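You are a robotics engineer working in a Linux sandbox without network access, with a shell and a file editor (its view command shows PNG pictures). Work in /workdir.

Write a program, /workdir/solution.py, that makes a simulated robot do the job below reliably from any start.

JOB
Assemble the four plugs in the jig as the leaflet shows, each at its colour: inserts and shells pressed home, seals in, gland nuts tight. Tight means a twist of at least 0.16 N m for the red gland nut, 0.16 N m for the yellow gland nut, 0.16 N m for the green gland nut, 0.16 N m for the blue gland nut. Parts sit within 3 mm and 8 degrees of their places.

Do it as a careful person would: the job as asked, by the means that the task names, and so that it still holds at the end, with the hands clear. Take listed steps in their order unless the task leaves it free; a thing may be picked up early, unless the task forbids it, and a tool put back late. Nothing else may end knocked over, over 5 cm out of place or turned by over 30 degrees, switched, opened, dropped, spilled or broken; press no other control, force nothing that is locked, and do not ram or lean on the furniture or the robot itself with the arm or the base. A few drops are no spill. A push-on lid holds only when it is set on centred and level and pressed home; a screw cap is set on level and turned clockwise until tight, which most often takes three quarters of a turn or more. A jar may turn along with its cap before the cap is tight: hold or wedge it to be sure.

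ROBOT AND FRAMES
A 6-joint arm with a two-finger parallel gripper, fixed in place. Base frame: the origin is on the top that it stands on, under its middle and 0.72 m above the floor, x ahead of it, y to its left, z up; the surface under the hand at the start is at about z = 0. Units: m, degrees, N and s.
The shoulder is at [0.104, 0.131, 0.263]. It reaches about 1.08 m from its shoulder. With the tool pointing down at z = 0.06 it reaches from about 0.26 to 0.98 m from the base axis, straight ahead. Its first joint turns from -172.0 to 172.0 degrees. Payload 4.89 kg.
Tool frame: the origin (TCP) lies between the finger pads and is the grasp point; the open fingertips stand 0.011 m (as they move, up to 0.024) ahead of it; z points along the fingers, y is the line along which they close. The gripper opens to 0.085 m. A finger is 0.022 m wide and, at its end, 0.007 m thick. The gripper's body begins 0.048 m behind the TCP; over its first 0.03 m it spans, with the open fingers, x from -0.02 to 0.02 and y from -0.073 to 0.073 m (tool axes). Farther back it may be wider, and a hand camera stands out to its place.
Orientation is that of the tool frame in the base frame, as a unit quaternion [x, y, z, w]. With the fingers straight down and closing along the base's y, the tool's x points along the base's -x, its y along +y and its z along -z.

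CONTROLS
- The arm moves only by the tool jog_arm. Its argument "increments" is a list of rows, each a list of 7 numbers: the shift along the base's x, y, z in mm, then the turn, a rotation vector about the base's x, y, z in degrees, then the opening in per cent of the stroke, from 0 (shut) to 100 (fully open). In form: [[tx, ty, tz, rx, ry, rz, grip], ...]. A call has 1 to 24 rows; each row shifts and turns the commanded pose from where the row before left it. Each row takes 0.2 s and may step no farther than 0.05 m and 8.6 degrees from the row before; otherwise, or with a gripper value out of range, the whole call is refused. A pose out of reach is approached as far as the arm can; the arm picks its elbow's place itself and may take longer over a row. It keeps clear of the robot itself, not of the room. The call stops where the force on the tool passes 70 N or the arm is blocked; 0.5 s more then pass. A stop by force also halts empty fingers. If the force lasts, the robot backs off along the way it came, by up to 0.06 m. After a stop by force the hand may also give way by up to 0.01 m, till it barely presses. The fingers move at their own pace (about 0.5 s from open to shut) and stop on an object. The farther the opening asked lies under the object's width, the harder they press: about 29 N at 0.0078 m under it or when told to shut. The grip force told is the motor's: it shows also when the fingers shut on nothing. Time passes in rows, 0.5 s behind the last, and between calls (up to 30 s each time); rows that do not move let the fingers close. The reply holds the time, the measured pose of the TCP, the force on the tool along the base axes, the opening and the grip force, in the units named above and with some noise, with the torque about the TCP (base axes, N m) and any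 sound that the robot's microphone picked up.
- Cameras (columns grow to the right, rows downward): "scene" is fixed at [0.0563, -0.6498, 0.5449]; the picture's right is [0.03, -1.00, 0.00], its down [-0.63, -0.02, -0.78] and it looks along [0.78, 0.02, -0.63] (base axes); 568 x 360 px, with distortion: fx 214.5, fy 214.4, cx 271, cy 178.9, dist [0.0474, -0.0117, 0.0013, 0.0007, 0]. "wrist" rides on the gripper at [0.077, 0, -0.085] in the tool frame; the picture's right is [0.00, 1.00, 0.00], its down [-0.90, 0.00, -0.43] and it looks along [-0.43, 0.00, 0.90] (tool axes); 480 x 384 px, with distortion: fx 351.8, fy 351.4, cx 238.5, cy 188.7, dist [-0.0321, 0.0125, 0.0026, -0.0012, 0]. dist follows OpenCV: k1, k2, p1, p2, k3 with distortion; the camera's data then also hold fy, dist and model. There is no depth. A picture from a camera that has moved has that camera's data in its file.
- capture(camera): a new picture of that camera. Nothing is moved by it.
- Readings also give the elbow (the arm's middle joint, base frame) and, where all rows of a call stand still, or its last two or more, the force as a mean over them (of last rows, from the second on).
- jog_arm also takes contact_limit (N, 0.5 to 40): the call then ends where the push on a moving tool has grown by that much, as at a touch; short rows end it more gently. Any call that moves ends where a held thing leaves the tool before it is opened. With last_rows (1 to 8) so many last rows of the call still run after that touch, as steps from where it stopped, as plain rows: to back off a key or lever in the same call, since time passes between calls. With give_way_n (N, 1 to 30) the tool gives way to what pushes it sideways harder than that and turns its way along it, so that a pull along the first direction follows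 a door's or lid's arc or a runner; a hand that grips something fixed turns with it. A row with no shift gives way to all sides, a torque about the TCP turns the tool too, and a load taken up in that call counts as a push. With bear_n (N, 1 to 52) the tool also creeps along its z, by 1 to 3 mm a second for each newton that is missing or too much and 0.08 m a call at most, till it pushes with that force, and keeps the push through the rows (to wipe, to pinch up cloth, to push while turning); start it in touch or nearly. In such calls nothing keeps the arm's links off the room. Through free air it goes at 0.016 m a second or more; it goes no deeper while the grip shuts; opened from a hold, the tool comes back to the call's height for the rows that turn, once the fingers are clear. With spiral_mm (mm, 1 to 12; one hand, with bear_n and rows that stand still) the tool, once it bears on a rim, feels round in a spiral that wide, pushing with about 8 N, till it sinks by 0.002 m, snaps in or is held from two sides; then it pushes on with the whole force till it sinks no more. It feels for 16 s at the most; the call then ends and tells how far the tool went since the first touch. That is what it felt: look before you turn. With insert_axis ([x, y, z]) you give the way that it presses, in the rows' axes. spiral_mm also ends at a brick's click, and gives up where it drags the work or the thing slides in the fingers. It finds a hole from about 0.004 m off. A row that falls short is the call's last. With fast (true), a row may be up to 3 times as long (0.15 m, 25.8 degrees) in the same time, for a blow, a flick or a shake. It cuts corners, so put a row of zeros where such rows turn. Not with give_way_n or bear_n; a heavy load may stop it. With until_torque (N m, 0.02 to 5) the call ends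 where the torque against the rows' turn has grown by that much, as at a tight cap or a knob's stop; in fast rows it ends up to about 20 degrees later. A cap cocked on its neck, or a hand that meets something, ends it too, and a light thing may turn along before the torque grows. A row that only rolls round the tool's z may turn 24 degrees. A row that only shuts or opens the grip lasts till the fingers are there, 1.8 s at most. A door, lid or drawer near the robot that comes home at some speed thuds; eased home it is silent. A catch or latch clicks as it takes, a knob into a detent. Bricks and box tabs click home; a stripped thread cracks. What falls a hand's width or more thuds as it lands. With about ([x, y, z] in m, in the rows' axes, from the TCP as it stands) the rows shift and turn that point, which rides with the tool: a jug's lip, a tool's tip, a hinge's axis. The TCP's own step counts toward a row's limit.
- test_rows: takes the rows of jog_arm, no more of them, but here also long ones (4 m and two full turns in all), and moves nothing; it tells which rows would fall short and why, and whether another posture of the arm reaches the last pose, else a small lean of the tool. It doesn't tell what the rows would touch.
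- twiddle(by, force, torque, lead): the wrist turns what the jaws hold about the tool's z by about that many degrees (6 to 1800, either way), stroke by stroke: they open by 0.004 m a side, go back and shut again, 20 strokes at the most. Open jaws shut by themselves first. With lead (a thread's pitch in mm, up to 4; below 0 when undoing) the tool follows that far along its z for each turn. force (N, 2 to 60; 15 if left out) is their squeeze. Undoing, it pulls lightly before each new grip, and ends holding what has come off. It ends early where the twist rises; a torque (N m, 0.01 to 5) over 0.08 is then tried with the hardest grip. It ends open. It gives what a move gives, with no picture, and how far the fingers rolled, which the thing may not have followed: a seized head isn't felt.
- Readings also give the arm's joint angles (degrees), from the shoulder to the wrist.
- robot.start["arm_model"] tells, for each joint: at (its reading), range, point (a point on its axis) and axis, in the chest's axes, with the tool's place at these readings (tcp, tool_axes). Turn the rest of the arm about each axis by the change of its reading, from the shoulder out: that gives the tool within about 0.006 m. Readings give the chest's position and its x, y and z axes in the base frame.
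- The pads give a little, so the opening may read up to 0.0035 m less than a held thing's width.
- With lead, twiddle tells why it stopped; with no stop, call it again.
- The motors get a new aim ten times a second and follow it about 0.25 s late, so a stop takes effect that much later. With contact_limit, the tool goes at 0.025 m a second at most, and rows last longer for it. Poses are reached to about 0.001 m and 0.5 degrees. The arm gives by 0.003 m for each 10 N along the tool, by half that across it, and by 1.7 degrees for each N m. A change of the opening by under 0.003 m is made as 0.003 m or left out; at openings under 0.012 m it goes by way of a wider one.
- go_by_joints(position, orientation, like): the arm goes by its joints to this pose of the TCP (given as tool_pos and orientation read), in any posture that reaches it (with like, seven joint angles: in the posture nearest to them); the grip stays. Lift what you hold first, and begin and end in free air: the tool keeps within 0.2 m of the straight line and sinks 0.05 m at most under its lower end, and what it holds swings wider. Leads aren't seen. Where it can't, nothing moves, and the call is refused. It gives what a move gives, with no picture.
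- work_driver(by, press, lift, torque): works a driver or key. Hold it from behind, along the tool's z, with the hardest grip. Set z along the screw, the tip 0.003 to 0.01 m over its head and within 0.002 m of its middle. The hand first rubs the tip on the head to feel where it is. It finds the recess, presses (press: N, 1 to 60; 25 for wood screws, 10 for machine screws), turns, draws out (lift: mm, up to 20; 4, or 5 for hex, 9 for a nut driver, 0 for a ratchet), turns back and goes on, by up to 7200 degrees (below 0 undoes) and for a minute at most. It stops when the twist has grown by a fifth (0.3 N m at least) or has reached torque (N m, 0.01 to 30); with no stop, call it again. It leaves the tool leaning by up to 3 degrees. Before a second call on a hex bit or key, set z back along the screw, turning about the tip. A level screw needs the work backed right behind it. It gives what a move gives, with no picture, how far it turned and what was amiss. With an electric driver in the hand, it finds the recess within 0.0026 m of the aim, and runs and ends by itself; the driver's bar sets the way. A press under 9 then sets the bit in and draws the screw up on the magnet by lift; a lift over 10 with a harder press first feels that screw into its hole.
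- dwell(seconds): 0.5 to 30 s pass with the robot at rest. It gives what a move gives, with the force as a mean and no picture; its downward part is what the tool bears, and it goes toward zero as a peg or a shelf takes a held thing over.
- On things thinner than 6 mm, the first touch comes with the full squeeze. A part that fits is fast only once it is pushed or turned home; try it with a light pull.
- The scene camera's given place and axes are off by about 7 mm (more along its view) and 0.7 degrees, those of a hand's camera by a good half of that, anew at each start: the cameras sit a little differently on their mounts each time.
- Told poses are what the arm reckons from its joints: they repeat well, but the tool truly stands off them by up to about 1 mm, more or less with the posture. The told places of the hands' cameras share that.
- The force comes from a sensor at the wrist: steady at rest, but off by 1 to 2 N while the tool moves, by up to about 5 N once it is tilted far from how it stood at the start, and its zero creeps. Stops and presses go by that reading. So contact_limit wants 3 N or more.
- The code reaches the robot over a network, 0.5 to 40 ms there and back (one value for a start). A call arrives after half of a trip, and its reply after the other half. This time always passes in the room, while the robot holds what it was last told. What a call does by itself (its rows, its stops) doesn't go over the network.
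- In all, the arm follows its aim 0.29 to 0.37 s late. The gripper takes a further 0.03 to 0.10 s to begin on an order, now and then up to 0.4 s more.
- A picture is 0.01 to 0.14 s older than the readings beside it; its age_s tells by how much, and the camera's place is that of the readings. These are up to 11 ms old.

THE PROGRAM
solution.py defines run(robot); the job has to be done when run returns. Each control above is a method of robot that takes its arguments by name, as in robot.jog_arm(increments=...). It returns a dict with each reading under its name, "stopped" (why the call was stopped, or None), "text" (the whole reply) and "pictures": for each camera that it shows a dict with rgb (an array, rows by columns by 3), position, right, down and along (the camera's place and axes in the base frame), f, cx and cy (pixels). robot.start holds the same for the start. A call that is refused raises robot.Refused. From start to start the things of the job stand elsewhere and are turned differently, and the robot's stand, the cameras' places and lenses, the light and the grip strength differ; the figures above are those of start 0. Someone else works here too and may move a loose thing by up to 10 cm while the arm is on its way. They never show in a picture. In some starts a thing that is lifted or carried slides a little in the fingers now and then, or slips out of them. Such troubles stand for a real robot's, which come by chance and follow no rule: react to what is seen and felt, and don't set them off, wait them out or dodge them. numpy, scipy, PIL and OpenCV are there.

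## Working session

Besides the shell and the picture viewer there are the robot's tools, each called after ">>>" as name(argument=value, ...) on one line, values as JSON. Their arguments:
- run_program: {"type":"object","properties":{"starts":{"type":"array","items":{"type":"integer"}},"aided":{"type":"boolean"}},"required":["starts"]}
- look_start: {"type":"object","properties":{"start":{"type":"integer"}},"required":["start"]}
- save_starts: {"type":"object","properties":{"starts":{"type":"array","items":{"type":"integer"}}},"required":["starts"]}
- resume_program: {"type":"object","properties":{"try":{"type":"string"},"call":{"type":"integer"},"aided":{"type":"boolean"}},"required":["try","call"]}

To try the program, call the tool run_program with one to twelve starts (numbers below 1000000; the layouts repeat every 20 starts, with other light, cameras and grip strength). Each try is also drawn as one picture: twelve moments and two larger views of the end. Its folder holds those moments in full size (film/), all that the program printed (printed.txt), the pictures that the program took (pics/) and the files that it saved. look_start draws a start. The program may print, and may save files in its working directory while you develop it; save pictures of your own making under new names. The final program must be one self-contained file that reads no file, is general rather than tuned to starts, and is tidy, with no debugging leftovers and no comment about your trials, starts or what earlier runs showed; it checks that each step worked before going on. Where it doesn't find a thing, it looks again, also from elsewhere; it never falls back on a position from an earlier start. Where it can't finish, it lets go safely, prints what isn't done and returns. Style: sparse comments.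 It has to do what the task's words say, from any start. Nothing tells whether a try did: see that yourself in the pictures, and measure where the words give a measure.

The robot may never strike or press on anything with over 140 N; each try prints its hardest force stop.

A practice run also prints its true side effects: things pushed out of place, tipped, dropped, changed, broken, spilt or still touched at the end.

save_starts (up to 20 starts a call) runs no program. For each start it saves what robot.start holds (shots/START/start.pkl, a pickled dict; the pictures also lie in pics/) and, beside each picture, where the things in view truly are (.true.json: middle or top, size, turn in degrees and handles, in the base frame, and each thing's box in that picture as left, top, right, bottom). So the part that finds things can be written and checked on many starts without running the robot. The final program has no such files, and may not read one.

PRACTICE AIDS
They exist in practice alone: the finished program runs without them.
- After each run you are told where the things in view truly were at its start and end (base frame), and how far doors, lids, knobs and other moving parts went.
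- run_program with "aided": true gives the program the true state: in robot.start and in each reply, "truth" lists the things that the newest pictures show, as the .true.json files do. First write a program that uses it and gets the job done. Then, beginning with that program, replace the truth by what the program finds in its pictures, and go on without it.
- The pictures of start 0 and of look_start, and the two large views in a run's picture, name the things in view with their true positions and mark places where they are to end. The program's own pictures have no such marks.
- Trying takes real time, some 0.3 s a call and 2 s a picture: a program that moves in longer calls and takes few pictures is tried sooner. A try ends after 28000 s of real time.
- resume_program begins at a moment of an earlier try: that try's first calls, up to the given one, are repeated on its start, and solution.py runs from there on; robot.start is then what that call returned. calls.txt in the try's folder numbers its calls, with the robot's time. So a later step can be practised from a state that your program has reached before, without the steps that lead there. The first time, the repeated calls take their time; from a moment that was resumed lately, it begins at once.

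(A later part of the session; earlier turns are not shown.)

```bash
cd /workdir && cat src/70_stock.py src/75_grasp.py
```

```text
# ---------------------------------------------------------------- keeping track of the parts

class Stock:
    """Finds the loose parts, and finds them again when they are no longer where they were."""
    NEAR_SPOTS = ((-170, -90), (-370, -70), (-370, 190), (-170, 210), (170, 190), (370, 170), (370, -70), (170, -130))
    FAR_SPOTS = ((0, -230), (-280, -220), (-500, 40), (-330, 320), (-270, 60), (0, 110), (270, 40), (330, 320), (520, 100), (330, -220))

    def __init__(self, pilot):
        self.pilot, self.bench = pilot, pilot.bench
        self.parts = [Part(shape, "black" if shape is SEAL else colour) for shape in (INSERT, SHELL, SEAL, NUT) for colour in COLOURS]
        self.bench.parts = self.parts
        self.unfound = set()

    def missing(self):
        return [part for part in self.parts if part.pose is None]

    def put(self, part, pose):
        part.pose = pose
        self.bench.changed()

    def masked(self, views, keep=None):
        hulls = [part.hull() for part in self.bench.placed_parts() if part is not keep]
        return [view.without(hulls, 1) for view in views]

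    def survey(self, spots, views):
        for x, y in spots:
            target = self.bench.frame.to_world([x, y, 0]) - SHOULDER * [1, 1, 0]
            target = target * max(1, 300 / np.linalg.norm(target)) + SHOULDER * [1, 1, 0]
            view = self.pilot.look(target, 380, unlike=views[-1:])
            if view:
                views.append(view)

    def take(self, views=()):
        """Looks over the bench for the parts that have no place."""
        views = list(views)
        self.survey(self.NEAR_SPOTS, views)
        self.bench.find_furnishings(views)
        self.forget_gone(views)
        for spots in ((), self.FAR_SPOTS):
            if self.missing():
                self.survey(spots, views)
                for colour, spot in self.identify(views)[:8]:
                    if any(part.colour == colour for part in self.missing()) and self.is_free(spot):
                        close = []
                        for slant_wanted in (22, 42, 32):
                            close += filter(None, [self.pilot.look(spot, 220, slant_wanted, unlike=close)])
                        self.identify(close, spot)
        self.unfound = set(self.missing())

    def is_free(self, point):
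        return all(np.linalg.norm(part.centre - point) > 0.5 * part.shape.radius + 6 for part in self.bench.placed_parts())

    def identify(self, views, near=None):
        """Gives poses to the missing parts that the views show; returns the spots that stay unexplained."""
        centre, half = ((0, 30), (600, 380)) if near is None else (self.bench.frame.to_local(near), (48, 48))
        cells = self.bench.frame.to_world(np.array([level_grid(centre, half, 4, z) for z in (9, 21, 35, 47)]))
        spots = []
        for colour, points in sightings(views, {part.colour for part in self.missing()}, cells).items():
            spots += [(colour, point) for point in points[self.bench.in_the_open(points)][:30]]
        doubtful = []
        for upright_only in (True, False):
            others, options, doubtful = self.masked(views), [], []
            for colour, spot in spots:
                for shape in {part.shape for part in self.missing() if part.colour == colour} if self.is_free(spot) else ():
                    options.append((*recognise(shape, colour, spot, others, upright_only), shape, colour, spot))
            for quality, pose, shape, colour, spot in sorted(options, key=first, reverse=True):
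                wanted = [part for part in self.missing() if (part.shape, part.colour) == (shape, colour)]
                if wanted and quality > (0.72 if upright_only or near is None else LIKELY) and self.is_free(pose.p):
                    self.put(wanted[0], pose)
                elif wanted and not any(other is spot for _, other in doubtful):
                    doubtful.append((colour, spot))
        return doubtful

    def is_gone(self, part, views):
        """Whether the views show something else where the part should be."""
        spots = part.pose.to_world(np.r_[RADIALS[::3], 0.5 * RADIALS[::3]] * 0.8 * part.shape.width / 2 + part.shape.middle)
        shares = [view.at(view.shade(part.colour), spots).mean() for view in views if view.at(view.clear, spots).min() > 0.99]
        return len(shares) >= 2 and max(shares) < 0.25

    def forget_gone(self, views, keep=None):
        for part in self.bench.placed_parts():
            if part.station is None and part is not keep and self.is_gone(part, self.masked(views, part)):
                self.put(part, None)

    def has_moved(self, part, view):
        return likeness(part.shape, part.colour, part.pose, self.masked([view], part)) < 0.45

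    def locate(self, part):
        """Takes close looks at a part till its pose is sure."""
        views, quality, azimuth = [], 0, None
        for slant_wanted in (22, 35, 45, 30):
            views += filter(None, [self.pilot.look(part.centre, 190, slant_wanted, azimuth, views)])
            if len(views) < 2:
                continue
            quality, pose = recognise(part.shape, part.colour, part.centre, self.masked(views, part))
            if part.shape is NUT and quality > LIKELY and all(abs(pose.axis @ unit(view.camera.p - pose.p)) < 0.55 for view in views):
                # Only a look at its end tells which way round a lying nut is.
                azimuth = bearing(pose.axis) + 180 * (pose.axis[:2] @ pose.p[:2] < 0)
            elif quality > SURE - 0.03 * len(views) + 0.03 or self.is_gone(part, views):
                break
        if quality < LIKELY:
            self.put(part, None)
            raise Trouble(f"the {part} is not where it was")
        self.put(part, pose)
        self.forget_gone(views, part)


# ---------------------------------------------------------------- choosing grasps

# Where the pads take a part: (height on its axis, width there, offset across the pad, depth behind the fingertip, cost).
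HOLDS = {
    INSERT: [(7.5, 31, 0, 4.2, 0), (8, 31, 7, 3, 0.6), (8, 31, -7, 3, 0.6), (-0.6, 37, 0, 6, 0.8), (-0.6, 37, 5, 4.5, 1.1), (-0.6, 37, -5, 4.5, 1.1)],
    SHELL: [(-7, 37.4, 0, 6, 0), (-2, 37.4, 0, 6, 0.2)],
    SEAL: [(4.5, 13, 0, 3, 0), (0, 13, 0, 4, 0.1), (1, 13, 6, 3.5, 0.4), (1, 13, -6, 3.5, 0.4), (5, 13, 7.5, 2.5, 1), (5, 13, -7.5, 2.5, 1)],
    NUT: [(0, 27.8, 0, 6, 0), (2, 27.8, 0, 4, 0.2), (-3, 27.8, 0, 3.5, 0.3), (0, 27.8, 6, 5, 0.5), (0, 27.8, -6, 5, 0.5)]}
# The tilts at which a part may be set down, and those at which it then comes to rest.
RESTING_TILTS = {INSERT: {48: 48, 142: 142}, SHELL: {0: 0, 16: 0, 28: 0, 122: 122}, SEAL: {0: 0, 90: 90},
                 NUT: {0: 0, 15: 0, 28: 0, 90: 90, 100: 90, 110: 90}}
# The least spin about its axis, in the planner's steps, after which a part looks the same.
SYMMETRY = {INSERT: 180, SHELL: 15, SEAL: 15, NUT: 15}
HOME_HEIGHT = {INSERT: 3.0, SHELL: 26.5, SEAL: 49.5, NUT: 50.7}
# How far above its home a part may be let go.
RISES = {INSERT: (1, 5, 9), SHELL: (0,), SEAL: (0, 3), NUT: (6.3,)}
FINGER_PLAY = 6.0
REGRASP_COST = 6.0


class Grasps:
    """Tool poses in a part's frame, closing across its axis. Those of one kind differ only by the part's symmetry."""

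    def __init__(self, shape, pose):
        up = pose.R[2]
        self.phase = bearing(up) if slant(up) > 20 else 0.0
        spin, lean, index = grid(np.arange(0, 360, 15), np.r_[-170:181:10, -15, 15], range(len(HOLDS[shape]))).T
        height, width, across, depth, cost = np.array(HOLDS[shape], float)[index.astype(int)].T
        R = rot_z(self.phase + spin) @ rot_y(lean) @ TOOL_DOWN
        contact = np.c_[across, 0 * across, fingertip(width) - depth]
        p = height[:, None] * UP - (R @ contact[..., None])[..., 0]
        keep = np.ones(len(R), bool)
        if shape is INSERT:
            corners = (grid([-11, 11], [0], [0, -30]) + fingertip(31) * UP) @ R.transpose(0, 2, 1) + p[:, None]
            keep = (width > 31) | (corners[..., 2].min(1) > 2.4)
        self.R, self.p, self.width, self.contact = R[keep], p[keep], width[keep], contact[keep]
        self.plain = ((lean == 0) & (index == 0))[keep]
        self.cost = cost[keep] + 0.3 * ~self.plain
        self.kind = np.unique(np.c_[spin % SYMMETRY[shape], lean, index][keep], axis=0, return_inverse=True)[1].ravel()

    def least_of_kind(self, costs):
        least = np.full(len(costs), np.inf)
        np.minimum.at(least, self.kind, costs)
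        return least[self.kind]


class Planner:
    """Plans how a part gets to its station, by way of rests on the bench where one grasp will not do."""

    def __init__(self, bench, part, station):
        self.bench, self.part = bench, part
        shape = part.shape
        self.grasps = grasps = Grasps(shape, part.pose)
        self.places = [station.shifted((HOME_HEIGHT[shape] + rise) * UP) for rise in RISES[shape]]
        self.values = 0.1 * np.subtract(RISES[shape], RISES[shape][0])
        self.homes = len(self.places)
        self.pick_costs = self.costs([part.pose], grasps.R, grasps.p, grasps.width)[0] + grasps.cost
        usable, finish = grasps.plain | (shape is INSERT), np.full(len(grasps.R), np.inf)
        finish[usable] = (self.costs(self.places, grasps.R[usable], grasps.p[usable], grasps.width[usable]) + self.values[:, None]).min(0)
        self.onward = grasps.least_of_kind(finish)
        if self.totals().min() > REGRASP_COST:
            self.add_rests()

    def costs(self, places, R, p, widths):
        """How awkward each grasp is at each place; infinite where the hand does not fit."""
        place_R, place_p = stack(places)
        tool_R, tool_p = place_R[:, None] @ R, p @ place_R.transpose(0, 2, 1) + place_p[:, None]
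        tilt, incline = slant(-tool_R[..., 2]), np.abs(90 - slant(tool_R[..., 1]))
        costs = np.full(tilt.shape, np.inf)
        for width in np.unique(widths):
            chosen = np.argwhere((tilt < 72) & (incline < 26) & (widths == width))
            for i, j in (batch.T for batch in np.array_split(chosen, len(chosen) // 1500 + 1) if len(batch)):
                room = self.bench.room(tool_R[i, j], tool_p[i, j], hand_points(width + FINGER_PLAY), self.part)
                posture = Posture(tool_R[i, j], tool_p[i, j])
                cost = 2.5 * ramp(room, 7, 1) + (tilt[i, j] / 38) ** 2 + incline[i, j] / 10 + 2 * posture.strain + ramp(np.abs(posture.roll), 155, 170)
                costs[i, j] = np.where(room > 1, cost, np.inf)
        return costs

    def totals(self):
        return self.pick_costs + self.onward

    def add_rests(self):
        if len(self.places) > self.homes:
            return
        shape, grasps, spot = self.part.shape, self.grasps, self.bench.work_spot(self.part)
        rests, extras, settled, index = [], [], [], {}
        for tilt, final in RESTING_TILTS[shape].items():
            for heading, drop in grid(range(0, 360, 20), [0]) if tilt else grid([0], [0, 2, 4]):
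                R = rot_z(heading) @ rot_y(tilt) @ rot_z(90 if shape is INSERT else -grasps.phase)
                settled.append(index.setdefault((final, heading) if final else 0, len(rests)))
                rests.append(Pose(R, spot + (drop - (shape.hull @ R.T)[:, 2].min()) * UP))
                extras.append(0.6 * drop + 0.05 * abs(tilt - final) + 3 * sum(R[:, 2] @ earlier.axis > 0.98 for earlier in self.part.rests))
        costs = self.costs(rests, grasps.R, grasps.p, grasps.width)
        for _ in range(4):
            values = REGRASP_COST + np.array(extras) + (costs + grasps.cost + self.onward).min(1)[settled]
            self.onward = np.minimum(self.onward, grasps.least_of_kind((costs + values[:, None]).min(0)))
        self.places, self.values = self.places + rests, np.r_[self.values, values]

    def picks(self, hand):
        """Grasps in the order of merit, each unlike those before it: (tool pose, width, contact point)."""
        grasps = self.grasps
        R, p = self.part.pose.R @ grasps.R, self.part.pose.to_world(grasps.p)
        fresh = np.ones(len(R), bool)
        for failed in self.part.failed_grasps:
            fresh &= (np.abs(R[:, :, 1] @ failed.R[:, 1]) < 0.98) | (R[:, :, 2] @ failed.axis < 0.9) | (np.linalg.norm(p - failed.p, axis=1) > 12)
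        for attempt in range(14):
            if attempt == 6 or not np.isfinite(self.totals()[fresh]).any():
                self.add_rests()
            totals = np.where(fresh, self.totals() + effort(hand, R, p) / 12, np.inf)
            best = totals.argmin()
            if np.isfinite(totals[best]):
                fresh &= (R * R[best]).sum((1, 2)) < 1 + 2 * np.cos(np.radians(24))
                yield Pose(R[best], p[best]), grasps.width[best], grasps.contact[best]

    def puts(self, hand, in_hand, width):
        """Places for the part as it now sits in the hand, best first: (pose, whether it is the station)."""
        grasp, tried = in_hand.inverse(), set()
        spins = rot_z(np.arange(0, 360, SYMMETRY[self.part.shape]))
        for _ in range(2):
            places = [Pose(place.R @ spin, place.p) for place in self.places for spin in spins]
            is_home = np.arange(len(places)) < self.homes * len(spins)
            costs = self.costs(places, grasp.R[None], grasp.p[None], np.array([width]))[:, 0] + self.values.repeat(len(spins))
            costs += effort(hand, *stack([place @ grasp for place in places])) / 8
            if self.part.shape is not INSERT and slant(-grasp.axis) > 6:
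                costs[is_home] = np.inf
            for best in [i for i in np.argsort(costs) if i not in tried and np.isfinite(costs[i])][:6]:
                tried.add(best)
                yield places[best], is_home[best]
            self.add_rests()
```

```bash
cd /workdir && cat src/80_handling.py
```

```text
# ---------------------------------------------------------------- handling one part

STIFFNESS = 2.7
SAFE_HEIGHT = 55.0
FULL_SQUEEZE = 9.0
# Above its place on the plug: where a part begins to enter, and how far short of it it may stop.
ENTRY = {INSERT: 19.0, SHELL: 22.0, SEAL: 7.5, NUT: 18.3}
SLACK = {INSERT: 4.0, SHELL: 4.0, SEAL: 2.5, NUT: 3.0}
SEARCH = np.r_[[np.zeros(3)], 1.5 * RADIALS[::6], 2.5 * RADIALS[3::6]]


class Handler:
    """Picks a part up, carries it, and sets it down or fits it."""

    def __init__(self, stock):
        self.stock, self.pilot = stock, stock.pilot
        self.arm, self.bench = stock.pilot.arm, stock.bench
        self.width, self.contact = 0.0, np.zeros(3)
        self.full_grip = 30.0

    def way_out(self, tool, part, gap, height):
        """The pose above a grasp from which the hand comes in and to which it takes the part; None if there is no room."""
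        lowest = tool.to_world(hand_points(gap))[:, 2].min()
        points = np.r_[hand_points(gap), tool.to_local(part.hull()[::4] + 3 * UP)]
        upward = unit(UP - tool.R[:, 1] * tool.R[2, 1])
        for way in (upward, unit(upward - tool.axis), -tool.axis):
            above = tool.shifted(way * max(height - lowest, 25) / way[2])
            R, p = stack(straight(tool, above, 6))
            if self.bench.room(R, p, hand_points(gap), part).min() > 1 and from_base(points @ tool.R.T + p[:, None]).min() > 2:
                return above
        return None

    def opening_for(self, tool, part, width):
        room = self.bench.room(tool.R, tool.p, hand_points(width + FINGER_PLAY), part)
        return width + FINGER_PLAY + 2 * np.clip(room - 3, 0, 3)

    def reach(self, part, planner):
        """Brings the open hand over a part; returns the grasp, or None if there is no room for one."""
        arm, pilot = self.arm, self.pilot
        for tool, self.width, self.contact in planner.picks(arm.aim):
            gap = self.opening_for(tool, part, self.width)
            above = self.way_out(tool, part, gap, max(SAFE_HEIGHT, part.hull()[:, 2].max() + 10))
            if above and pilot.go(above, gap) and arm.can_follow(straight(above, tool, 10)):
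                return tool
        return None

    def strokes(self, part):
        """Ways to push a part from behind or roll it from above with the shut fingers: (merit, start pose, direction, whether it rolls)."""
        bench, hull, hand = self.bench, part.hull(), hand_points(0)
        middle, low, top = part.pose.to_world(part.shape.middle) * [1, 1, 0], hull[:, 2].min(), hull[:, 2].max()
        body = np.c_[hull[::3, :2], np.maximum(hull[::3, 2], low + 5)]
        homeward = unit(bench.work_spot(part) - middle)
        for way, rolling in itertools.product(RADIALS, (False, True)):
            if rolling and (abs(way @ part.pose.axis) > 0.4 or abs(part.pose.axis[2]) > 0.6):
                continue
            if bench.clearance(body + way * np.array([8, 20, 35])[:, None, None], part).min() < -0.7:
                continue
            gain = bench.clearance(middle + way * (20 if rolling else 35) + np.outer([low + 5, 45, 80], UP), part).clip(0, 60).mean()
            azimuth, lean, spin = np.r_[grid([0], [0], range(0, 360, 90)), grid(range(0, 360, 45), (25, 45), range(0, 360, 90))].T
            R = rot_z(bearing(way) + azimuth) @ rot_y(lean) @ rot_z(spin) @ TOOL_DOWN
            points = hand @ R.transpose(0, 2, 1)
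            lowest = points[..., 2:] < points[..., 2:].min(1, keepdims=True) + 0.1
            p = middle + (top if rolling else low + 4) * UP - (points * lowest).sum(1) / lowest.sum(1)
            if not rolling:
                points += p[:, None]
                p -= (np.where(points[..., 2] < top + 8, points @ way, -np.inf).max(1, keepdims=True) - (hull @ way).min() + 3) * way
            room = bench.room(R[:, None], p[:, None] + np.outer((0, 15, 30, 45), way), hand, part).min(1)
            merit = gain + 6 * way @ homeward + np.minimum(room, 6) - lean / 8 - effort(self.arm.aim, R, p)
            yield from ((merit[i], Pose(R[i], p[i]), way, rolling) for i in np.argsort(np.where(room > 1, -merit, np.inf))[:2] if room[i] > 1)

    def nudge(self, part):
        """Moves a part that cannot be gripped towards free room."""
        arm = self.arm
        for _, start, way, rolling in sorted(self.strokes(part), key=first, reverse=True)[:14]:
            end = start.shifted((26 if rolling else 45) * way - 0.5 * rolling * UP)
            above, beyond = (self.way_out(pose, part, 0.0, 90) for pose in (start, end))
            if above and beyond and self.pilot.go(above, 0.0) and arm.can_follow([start, end, beyond]):
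                arm.line(start.shifted(-3 * rolling * UP), 10, contact_limit=4)
                arm.line(arm.aim.shifted(end.p - start.p), 5, contact_limit=10)
                arm.line(beyond, 15)
                self.stock.put(part, part.pose.shifted((15 if rolling else 36) * way))
                return
        raise Trouble(f"there is no room to take the {part}")

    def pick(self, part, tool):
        arm, pilot = self.arm, self.pilot
        above, gap = arm.aim, arm.asked_gap
        arrived = arm.line(tool, 10, contact_limit=6) or np.linalg.norm(arm.pose.p - tool.p) < 2
        if arrived:
            arm.set_gap(self.width - FULL_SQUEEZE)
        if not (arrived and self.is_holding()):
            part.failed_grasps.append(tool)
            arm.set_gap(gap)
            arm.line(above, 15)
            raise Trouble(f"the fingers did not close on the {part}" if arrived else f"the fingers met something on the way to the {part}")
        if part.shape is not SEAL:
            self.full_grip = arm.reply["grasp_force"]
        in_hand = arm.pose.inverse() @ part.pose
        square = from_rotvec(np.degrees(np.cross(in_hand.axis, unit(in_hand.axis * [1, 0, 1]))))
        pilot.held, pilot.in_hand = part, Pose(square @ in_hand.R, (self.contact + square @ (in_hand.p - self.contact)) * [1, 0, 1])
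        self.bench.carved[self.bench.round_about(part)] = 0
        self.stock.put(part, None)
        if not arm.line(above, 12):
            raise Trouble(f"could not lift the {part}")

    def is_holding(self):
        return self.width - 3 < self.arm.gap < self.width + 2 and self.arm.reply["grasp_force"] > 8

    def check_hold(self):
        """Looks at the part in the fingers; tells how far it has slid."""
        part, before = self.pilot.held, self.pilot.in_hand
        if not self.is_holding():
            raise Trouble(f"the {part} slipped out")
        view = self.arm.picture(mask_fingers=False)
        tool, shape = view.tool, part.shape

        def fitted(pose, freedom):
            pose = fit_edges(shape, pose, [view], freedom, tool.R, 1.0)
            if shape is INSERT:
                pose = fit_edges(shape, pose, [view], [0, 0, 0, 0, 0, 4], pose.R, 1.0, shape.solids[1:])
            return likeness(shape, part.colour, pose, [view]), pose

        results = [fitted(tool @ before, [0.3, 0.15, 0.5, 0, 0.5, 0])]
        if results[0][0] < SURE or np.linalg.norm(tool.to_local(results[0][1].p) - before.p) > 0.8:
            # One picture cannot tell the depth of so small a thing as the seal, so that is only followed along the fingers.
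            play = float(shape is not SEAL)
            shifts = grid(np.arange(-6, 7) * play, [0], np.arange(-8, 11)) @ tool.R.T
            for swing_by in np.unique(np.array([0, -8, 8, -16, 16, -26, 26]) * play):
                R = rot_y(swing_by)
                pose = tool @ Pose(R @ before.R, self.contact + R @ (before.p - self.contact))
                quality, pose = fitted(slide(shape, part.colour, pose, [view], shifts), [2 * play, 0.15, 3, 0, 5 * play, 0])
                results.append((quality - 0.03, pose))
        quality, pose = max(results, key=first)
        if quality < (0.3 if shape is SEAL else 0.45):
            raise Trouble(f"cannot tell how the {part} sits in the fingers")
        self.pilot.in_hand = tool.inverse() @ pose
        return np.abs(self.pilot.in_hand.to_world(shape.hull) - before.to_world(shape.hull)).max()

    def carry(self, planner):
        """Brings the part over its next place; returns that place and whether it is the station."""
        arm, pilot, part = self.arm, self.pilot, self.pilot.held
        self.check_hold()
        for _ in range(4):
            for place, is_home in planner.puts(arm.aim, pilot.in_hand, self.width):
                tool = self.tool_for(place)
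                drop = place.to_world(part.shape.hull)[:, 2].min()
                above = tool.shifted((ENTRY[part.shape] + 12 if is_home else SAFE_HEIGHT - drop) * UP)
                if pilot.go(above) and arm.can_follow(straight(above, tool, 10)):
                    break
            else:
                raise Trouble(f"found no place for the {part}")
            if self.check_hold() < 2:
                return place, is_home
        raise Trouble(f"the {part} keeps sliding in the fingers")

    def tool_for(self, place):
        """The tool's pose that puts the held part there; nearly upright counts as upright."""
        tool = place @ self.pilot.in_hand.inverse()
        if slant(-tool.axis) < 1.5:
            R = rot_z(bearing(tool.R[:, 1]) - 90) @ TOOL_DOWN
            tool = Pose(R, place.p - R @ self.pilot.in_hand.p)
        return tool

    def let_go(self, lift):
        arm, pilot, part = self.arm, self.pilot, self.pilot.held
        pose = arm.pose @ pilot.in_hand
        arm.set_gap(self.opening_for(arm.aim, part, self.width))
        pilot.held = None
        self.stock.put(part, pose)
        arm.line(arm.aim.shifted(lift * unit(UP - arm.aim.R[:, 1] * arm.aim.R[2, 1])), 15)

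    def set_down(self, place):
        arm = self.arm
        tool = self.tool_for(place)
        if arm.line(tool.shifted(12 * UP), 10, contact_limit=6):
            arm.line(tool.shifted(-3 * UP), 2, contact_limit=3)
        self.let_go(SAFE_HEIGHT)

    def put_away(self):
        """Sets the held part down on a free spot, however it sits in the fingers."""
        arm, pilot = self.arm, self.pilot
        spot, points = self.bench.work_spot(pilot.held), pilot.outline(arm.gap)
        for R in [arm.aim.R, *(rot_z(np.arange(0, 360, 90)) @ TOOL_DOWN)]:
            lowest = (points @ R.T)[:, 2].min()
            if pilot.go(Pose(R, spot - R @ pilot.in_hand.p * [1, 1, 0] + (30 - lowest) * UP)):
                break
        arm.lift(-5 - arm.aim.to_world(points)[:, 2].min(), 10, contact_limit=4)
        self.let_go(SAFE_HEIGHT)

    def give_way(self, rest, push, pivot=None):
        """One step towards bearing down with this force and none sideways; with a pivot, none about that either."""
        arm = self.arm
        aim, load = arm.aim, arm.load - rest
        side = np.linalg.norm(load[:2])
        down = np.clip((push - load[2]) / STIFFNESS, -2, 2.2 * ramp(side - 0.3 * load[2], 5, 1.5))
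        aim = aim.shifted(np.r_[unit(load[:2]) * min(side / 4, 0.6) * ramp(side, 0.5, 1), -down])
        if pivot is not None:
            twist = load[3] - np.cross(pivot - aim.p, load[:3])[2] / 1000
            R = rot_z(0.6 * np.sign(twist) * ramp(abs(twist), 0.025, 0.08))
            aim = Pose(R @ aim.R, pivot + R @ (aim.p - pivot))
        return arm.follow([aim])

    def push(self, rest, force, on_slope=False):
        """Presses straight down till a snap is heard, the force is reached or the fingers slide; then eases off."""
        arm = self.arm
        start, height, snaps = arm.aim, arm.pose.p[2], arm.snaps
        for _ in range(14):
            if on_slope:
                # Asking for a little less than the slope has wedged the fingers to would make them open and shut again.
                arm.asked_gap = arm.gap
            if (arm.snaps > snaps and not arm.popped) or (arm.load - rest)[2] > force or arm.pose.p[2] < height - 4:
                break
            self.give_way(rest, force + 2)
        arm.follow([Pose(start.R, np.r_[start.p[:2], arm.aim.p[2] + max((arm.load - rest)[2] - 1, 0) / STIFFNESS])] * 2)

    def feed(self, rest, floor):
        """Works the held part down till it stalls; tells whether that is at this height of the tool."""
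        arm, shape = self.arm, self.pilot.held.shape
        lowest, stalled = arm.pose.p[2], 0
        while self.is_holding() and lowest > floor - 1.5 and stalled < (2 if lowest < floor + SLACK[shape] else 8):
            self.give_way(rest, 4 if shape is NUT else 7, (arm.aim @ self.pilot.in_hand).p if shape is INSERT else None)
            lowest, stalled = (arm.pose.p[2], 0) if arm.pose.p[2] < lowest - 0.3 else (lowest, stalled + 1)
        return lowest < floor + SLACK[shape]

    def fit(self, place):
        """Lowers the held part onto its plug, and pushes it home where the grasp allows."""
        arm, part = self.arm, self.pilot.held
        shape, tool = part.shape, self.tool_for(place)
        foot = self.pilot.in_hand.to_world(-shape.half_height * UP)
        entry = ENTRY[shape] - (place.p[2] - self.bench.jig.p[2] - HOME_HEIGHT[shape])
        for offset in SEARCH:
            arm.line(tool.shifted(offset + (entry + 9) * UP), 10)
            for height in (6.5, 4.5, 3):
                arm.steer(foot, tool.to_world(foot) + offset + (entry + height) * UP)
            rest = arm.load
            arm.lift(-entry - 3, 3, contact_limit=4)
            if self.feed(rest, tool.p[2]) or not self.is_holding():
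                break
            arm.lift(tool.p[2] + entry + 3 - arm.pose.p[2], 4)
        else:
            arm.lift(10)
            raise Trouble(f"the {part} does not go in")
        if self.is_holding():
            firm = shape is SHELL or (shape is INSERT and slant(-tool.axis) < 25 and self.width < INSERT.width - 2)
            self.push(rest, 26 if firm else 0)

    def press(self, part, force):
        """Presses on a part with the shut fingertips; tells how far its top then stands above its place."""
        arm = self.arm
        spins = bearing(self.bench.jig.R[:, 0]) + np.arange(0, 360, 180 if part.shape is INSERT else 30)
        R = rot_z(spins) @ TOOL_DOWN
        touch = part.centre + (part.shape.half_height + fingertip(0)) * UP
        if not any(self.pilot.go(Pose(R[i], touch + 25 * UP), 0.0) for i in np.argsort(effort(arm.aim, R, touch))):
            raise Trouble(f"found no way to press the {part}")
        arm.set_gap(0.0)
        rest, above = arm.load, arm.aim
        if not arm.lift(-30, 3, contact_limit=4):
            self.push(rest, force if arm.pose.p[2] < touch[2] + 10 else 8)
        height = arm.pose.p[2] - touch[2]
        arm.line(above, 15)
        return height


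# ---------------------------------------------------------------- screwing a nut on

PITCH, STROKE = 2.0, 165.0
NUT_GAP, SHOULDER_GAP, RUNNING_GRIP = 38.0, 30.0, 19.0
SEATED, TIGHT, WANTED_TWIST = 0.1, 0.19, 0.28


class Wrench:
    """Turns a nut that sits on its plug, in strokes of the last joint."""

    def __init__(self, handler, nut):
        self.handler, self.arm, self.nut = handler, handler.arm, nut
        self.rest = self.arm.load
        self.axis = nut.centre[:2]

    def come_in(self):
        arm = self.arm
        p = self.nut.centre + (fingertip(NUT.width) - 5) * UP
        if not self.handler.pilot.go(Pose(rolled(-UP, p, -STROKE), p + 28 * UP), NUT_GAP):
            raise Trouble(f"found no way to the {self.nut}")
        if not arm.lift(-28, 10, contact_limit=5):
            raise Trouble(f"the fingers met something on the way to the {self.nut}")

    def grip(self, force):
        self.arm.set_gap(NUT.width - 7.8 * min(force / self.handler.full_grip, 1.1))
        if abs(self.arm.gap - NUT.width) > 2.5:
            raise Trouble(f"the fingers did not close on the {self.nut}")

    def take_hold(self):
        arm = self.arm
        for _ in range(2):
            arm.steer(np.zeros(3), np.r_[self.axis, arm.pose.p[2]])
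        self.rest = arm.load
        self.grip(RUNNING_GRIP)

    def roll(self, degrees, pitch, **options):
        start = self.arm.aim
        angles = np.linspace(0, degrees, int(np.ceil(abs(degrees) / 20)) + 1)[1:]
        return self.arm.follow([Pose(start.R @ rot_z(angle), start.p - pitch * angle / 360 * UP) for angle in angles], **options)

    def swing_back(self, to):
        self.arm.set_gap(NUT_GAP)
        self.roll(to - self.arm.roll, 0)
        self.take_hold()

    def reseat(self):
        """Pushes the plug back home by its shell's shoulder, with a fingertip on each side of the nut."""
        arm, back = self.arm, self.arm.aim
        arm.set_gap(NUT_GAP)
        arm.steer(np.zeros(3), np.r_[self.axis, arm.pose.p[2]])
        arm.set_gap(SHOULDER_GAP)
        rest, level = arm.load, self.handler.bench.jig.p[2] + HOME_HEIGHT[SHELL] + 4 + fingertip(SHOULDER_GAP)
        arm.lift(level - arm.aim.p[2], 4, contact_limit=4)
        self.handler.push(rest, 26, on_slope=True)
        arm.popped = 0
        arm.set_gap(NUT_GAP + 4)
        arm.line(back, 10)

    def relax(self):
        """Eases the load on the plug, and sees to it if it has popped."""
        if self.arm.popped:
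            self.reseat()
            self.take_hold()
        for _ in range(3):
            load = self.arm.load - self.rest
            if np.linalg.norm(load[:2]) > 2 or not -1 < load[2] < 4:
                self.handler.give_way(self.rest, 1)

    @property
    def twist(self):
        return (self.arm.load - self.rest)[3]

    def run_down(self):
        """Turns till the twist rises; tells whether it did."""
        arm = self.arm
        self.take_hold()
        for _ in range(6):
            places = []
            for _ in range(3):
                self.relax()
                places.append(arm.pose.p[:2])
                if not self.roll(2 * STROKE / 3, PITCH, until_torque=SEATED) or self.twist > SEATED:
                    return True
            self.axis = np.mean(places, 0)
            self.swing_back(-STROKE)
        return False

    def wring(self):
        """Twists the seated nut with a firm grip; returns the twist reached."""
        if self.arm.roll > STROKE - 80:
            self.swing_back(0)
        self.relax()
        self.grip(34)
        twists = [0.0]
        while max(twists) < WANTED_TWIST and self.arm.roll < STROKE and len(twists) < 40 and sum(twist > TIGHT for twist in twists) < 8:
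            self.roll(4 if max(twists) < 0.12 else 2, PITCH)
            twists.append(self.twist)
        return max(twists)

    def tighten(self, in_doubt):
        """Returns the twist reached. Where it is in doubt that the shell is home, that is seen to first."""
        self.come_in()
        if in_doubt or self.arm.popped:
            self.reseat()
        twist = self.wring() if self.run_down() else 0.0
        self.arm.set_gap(NUT_GAP)
        self.arm.lift(28, 10)
        return twist
```

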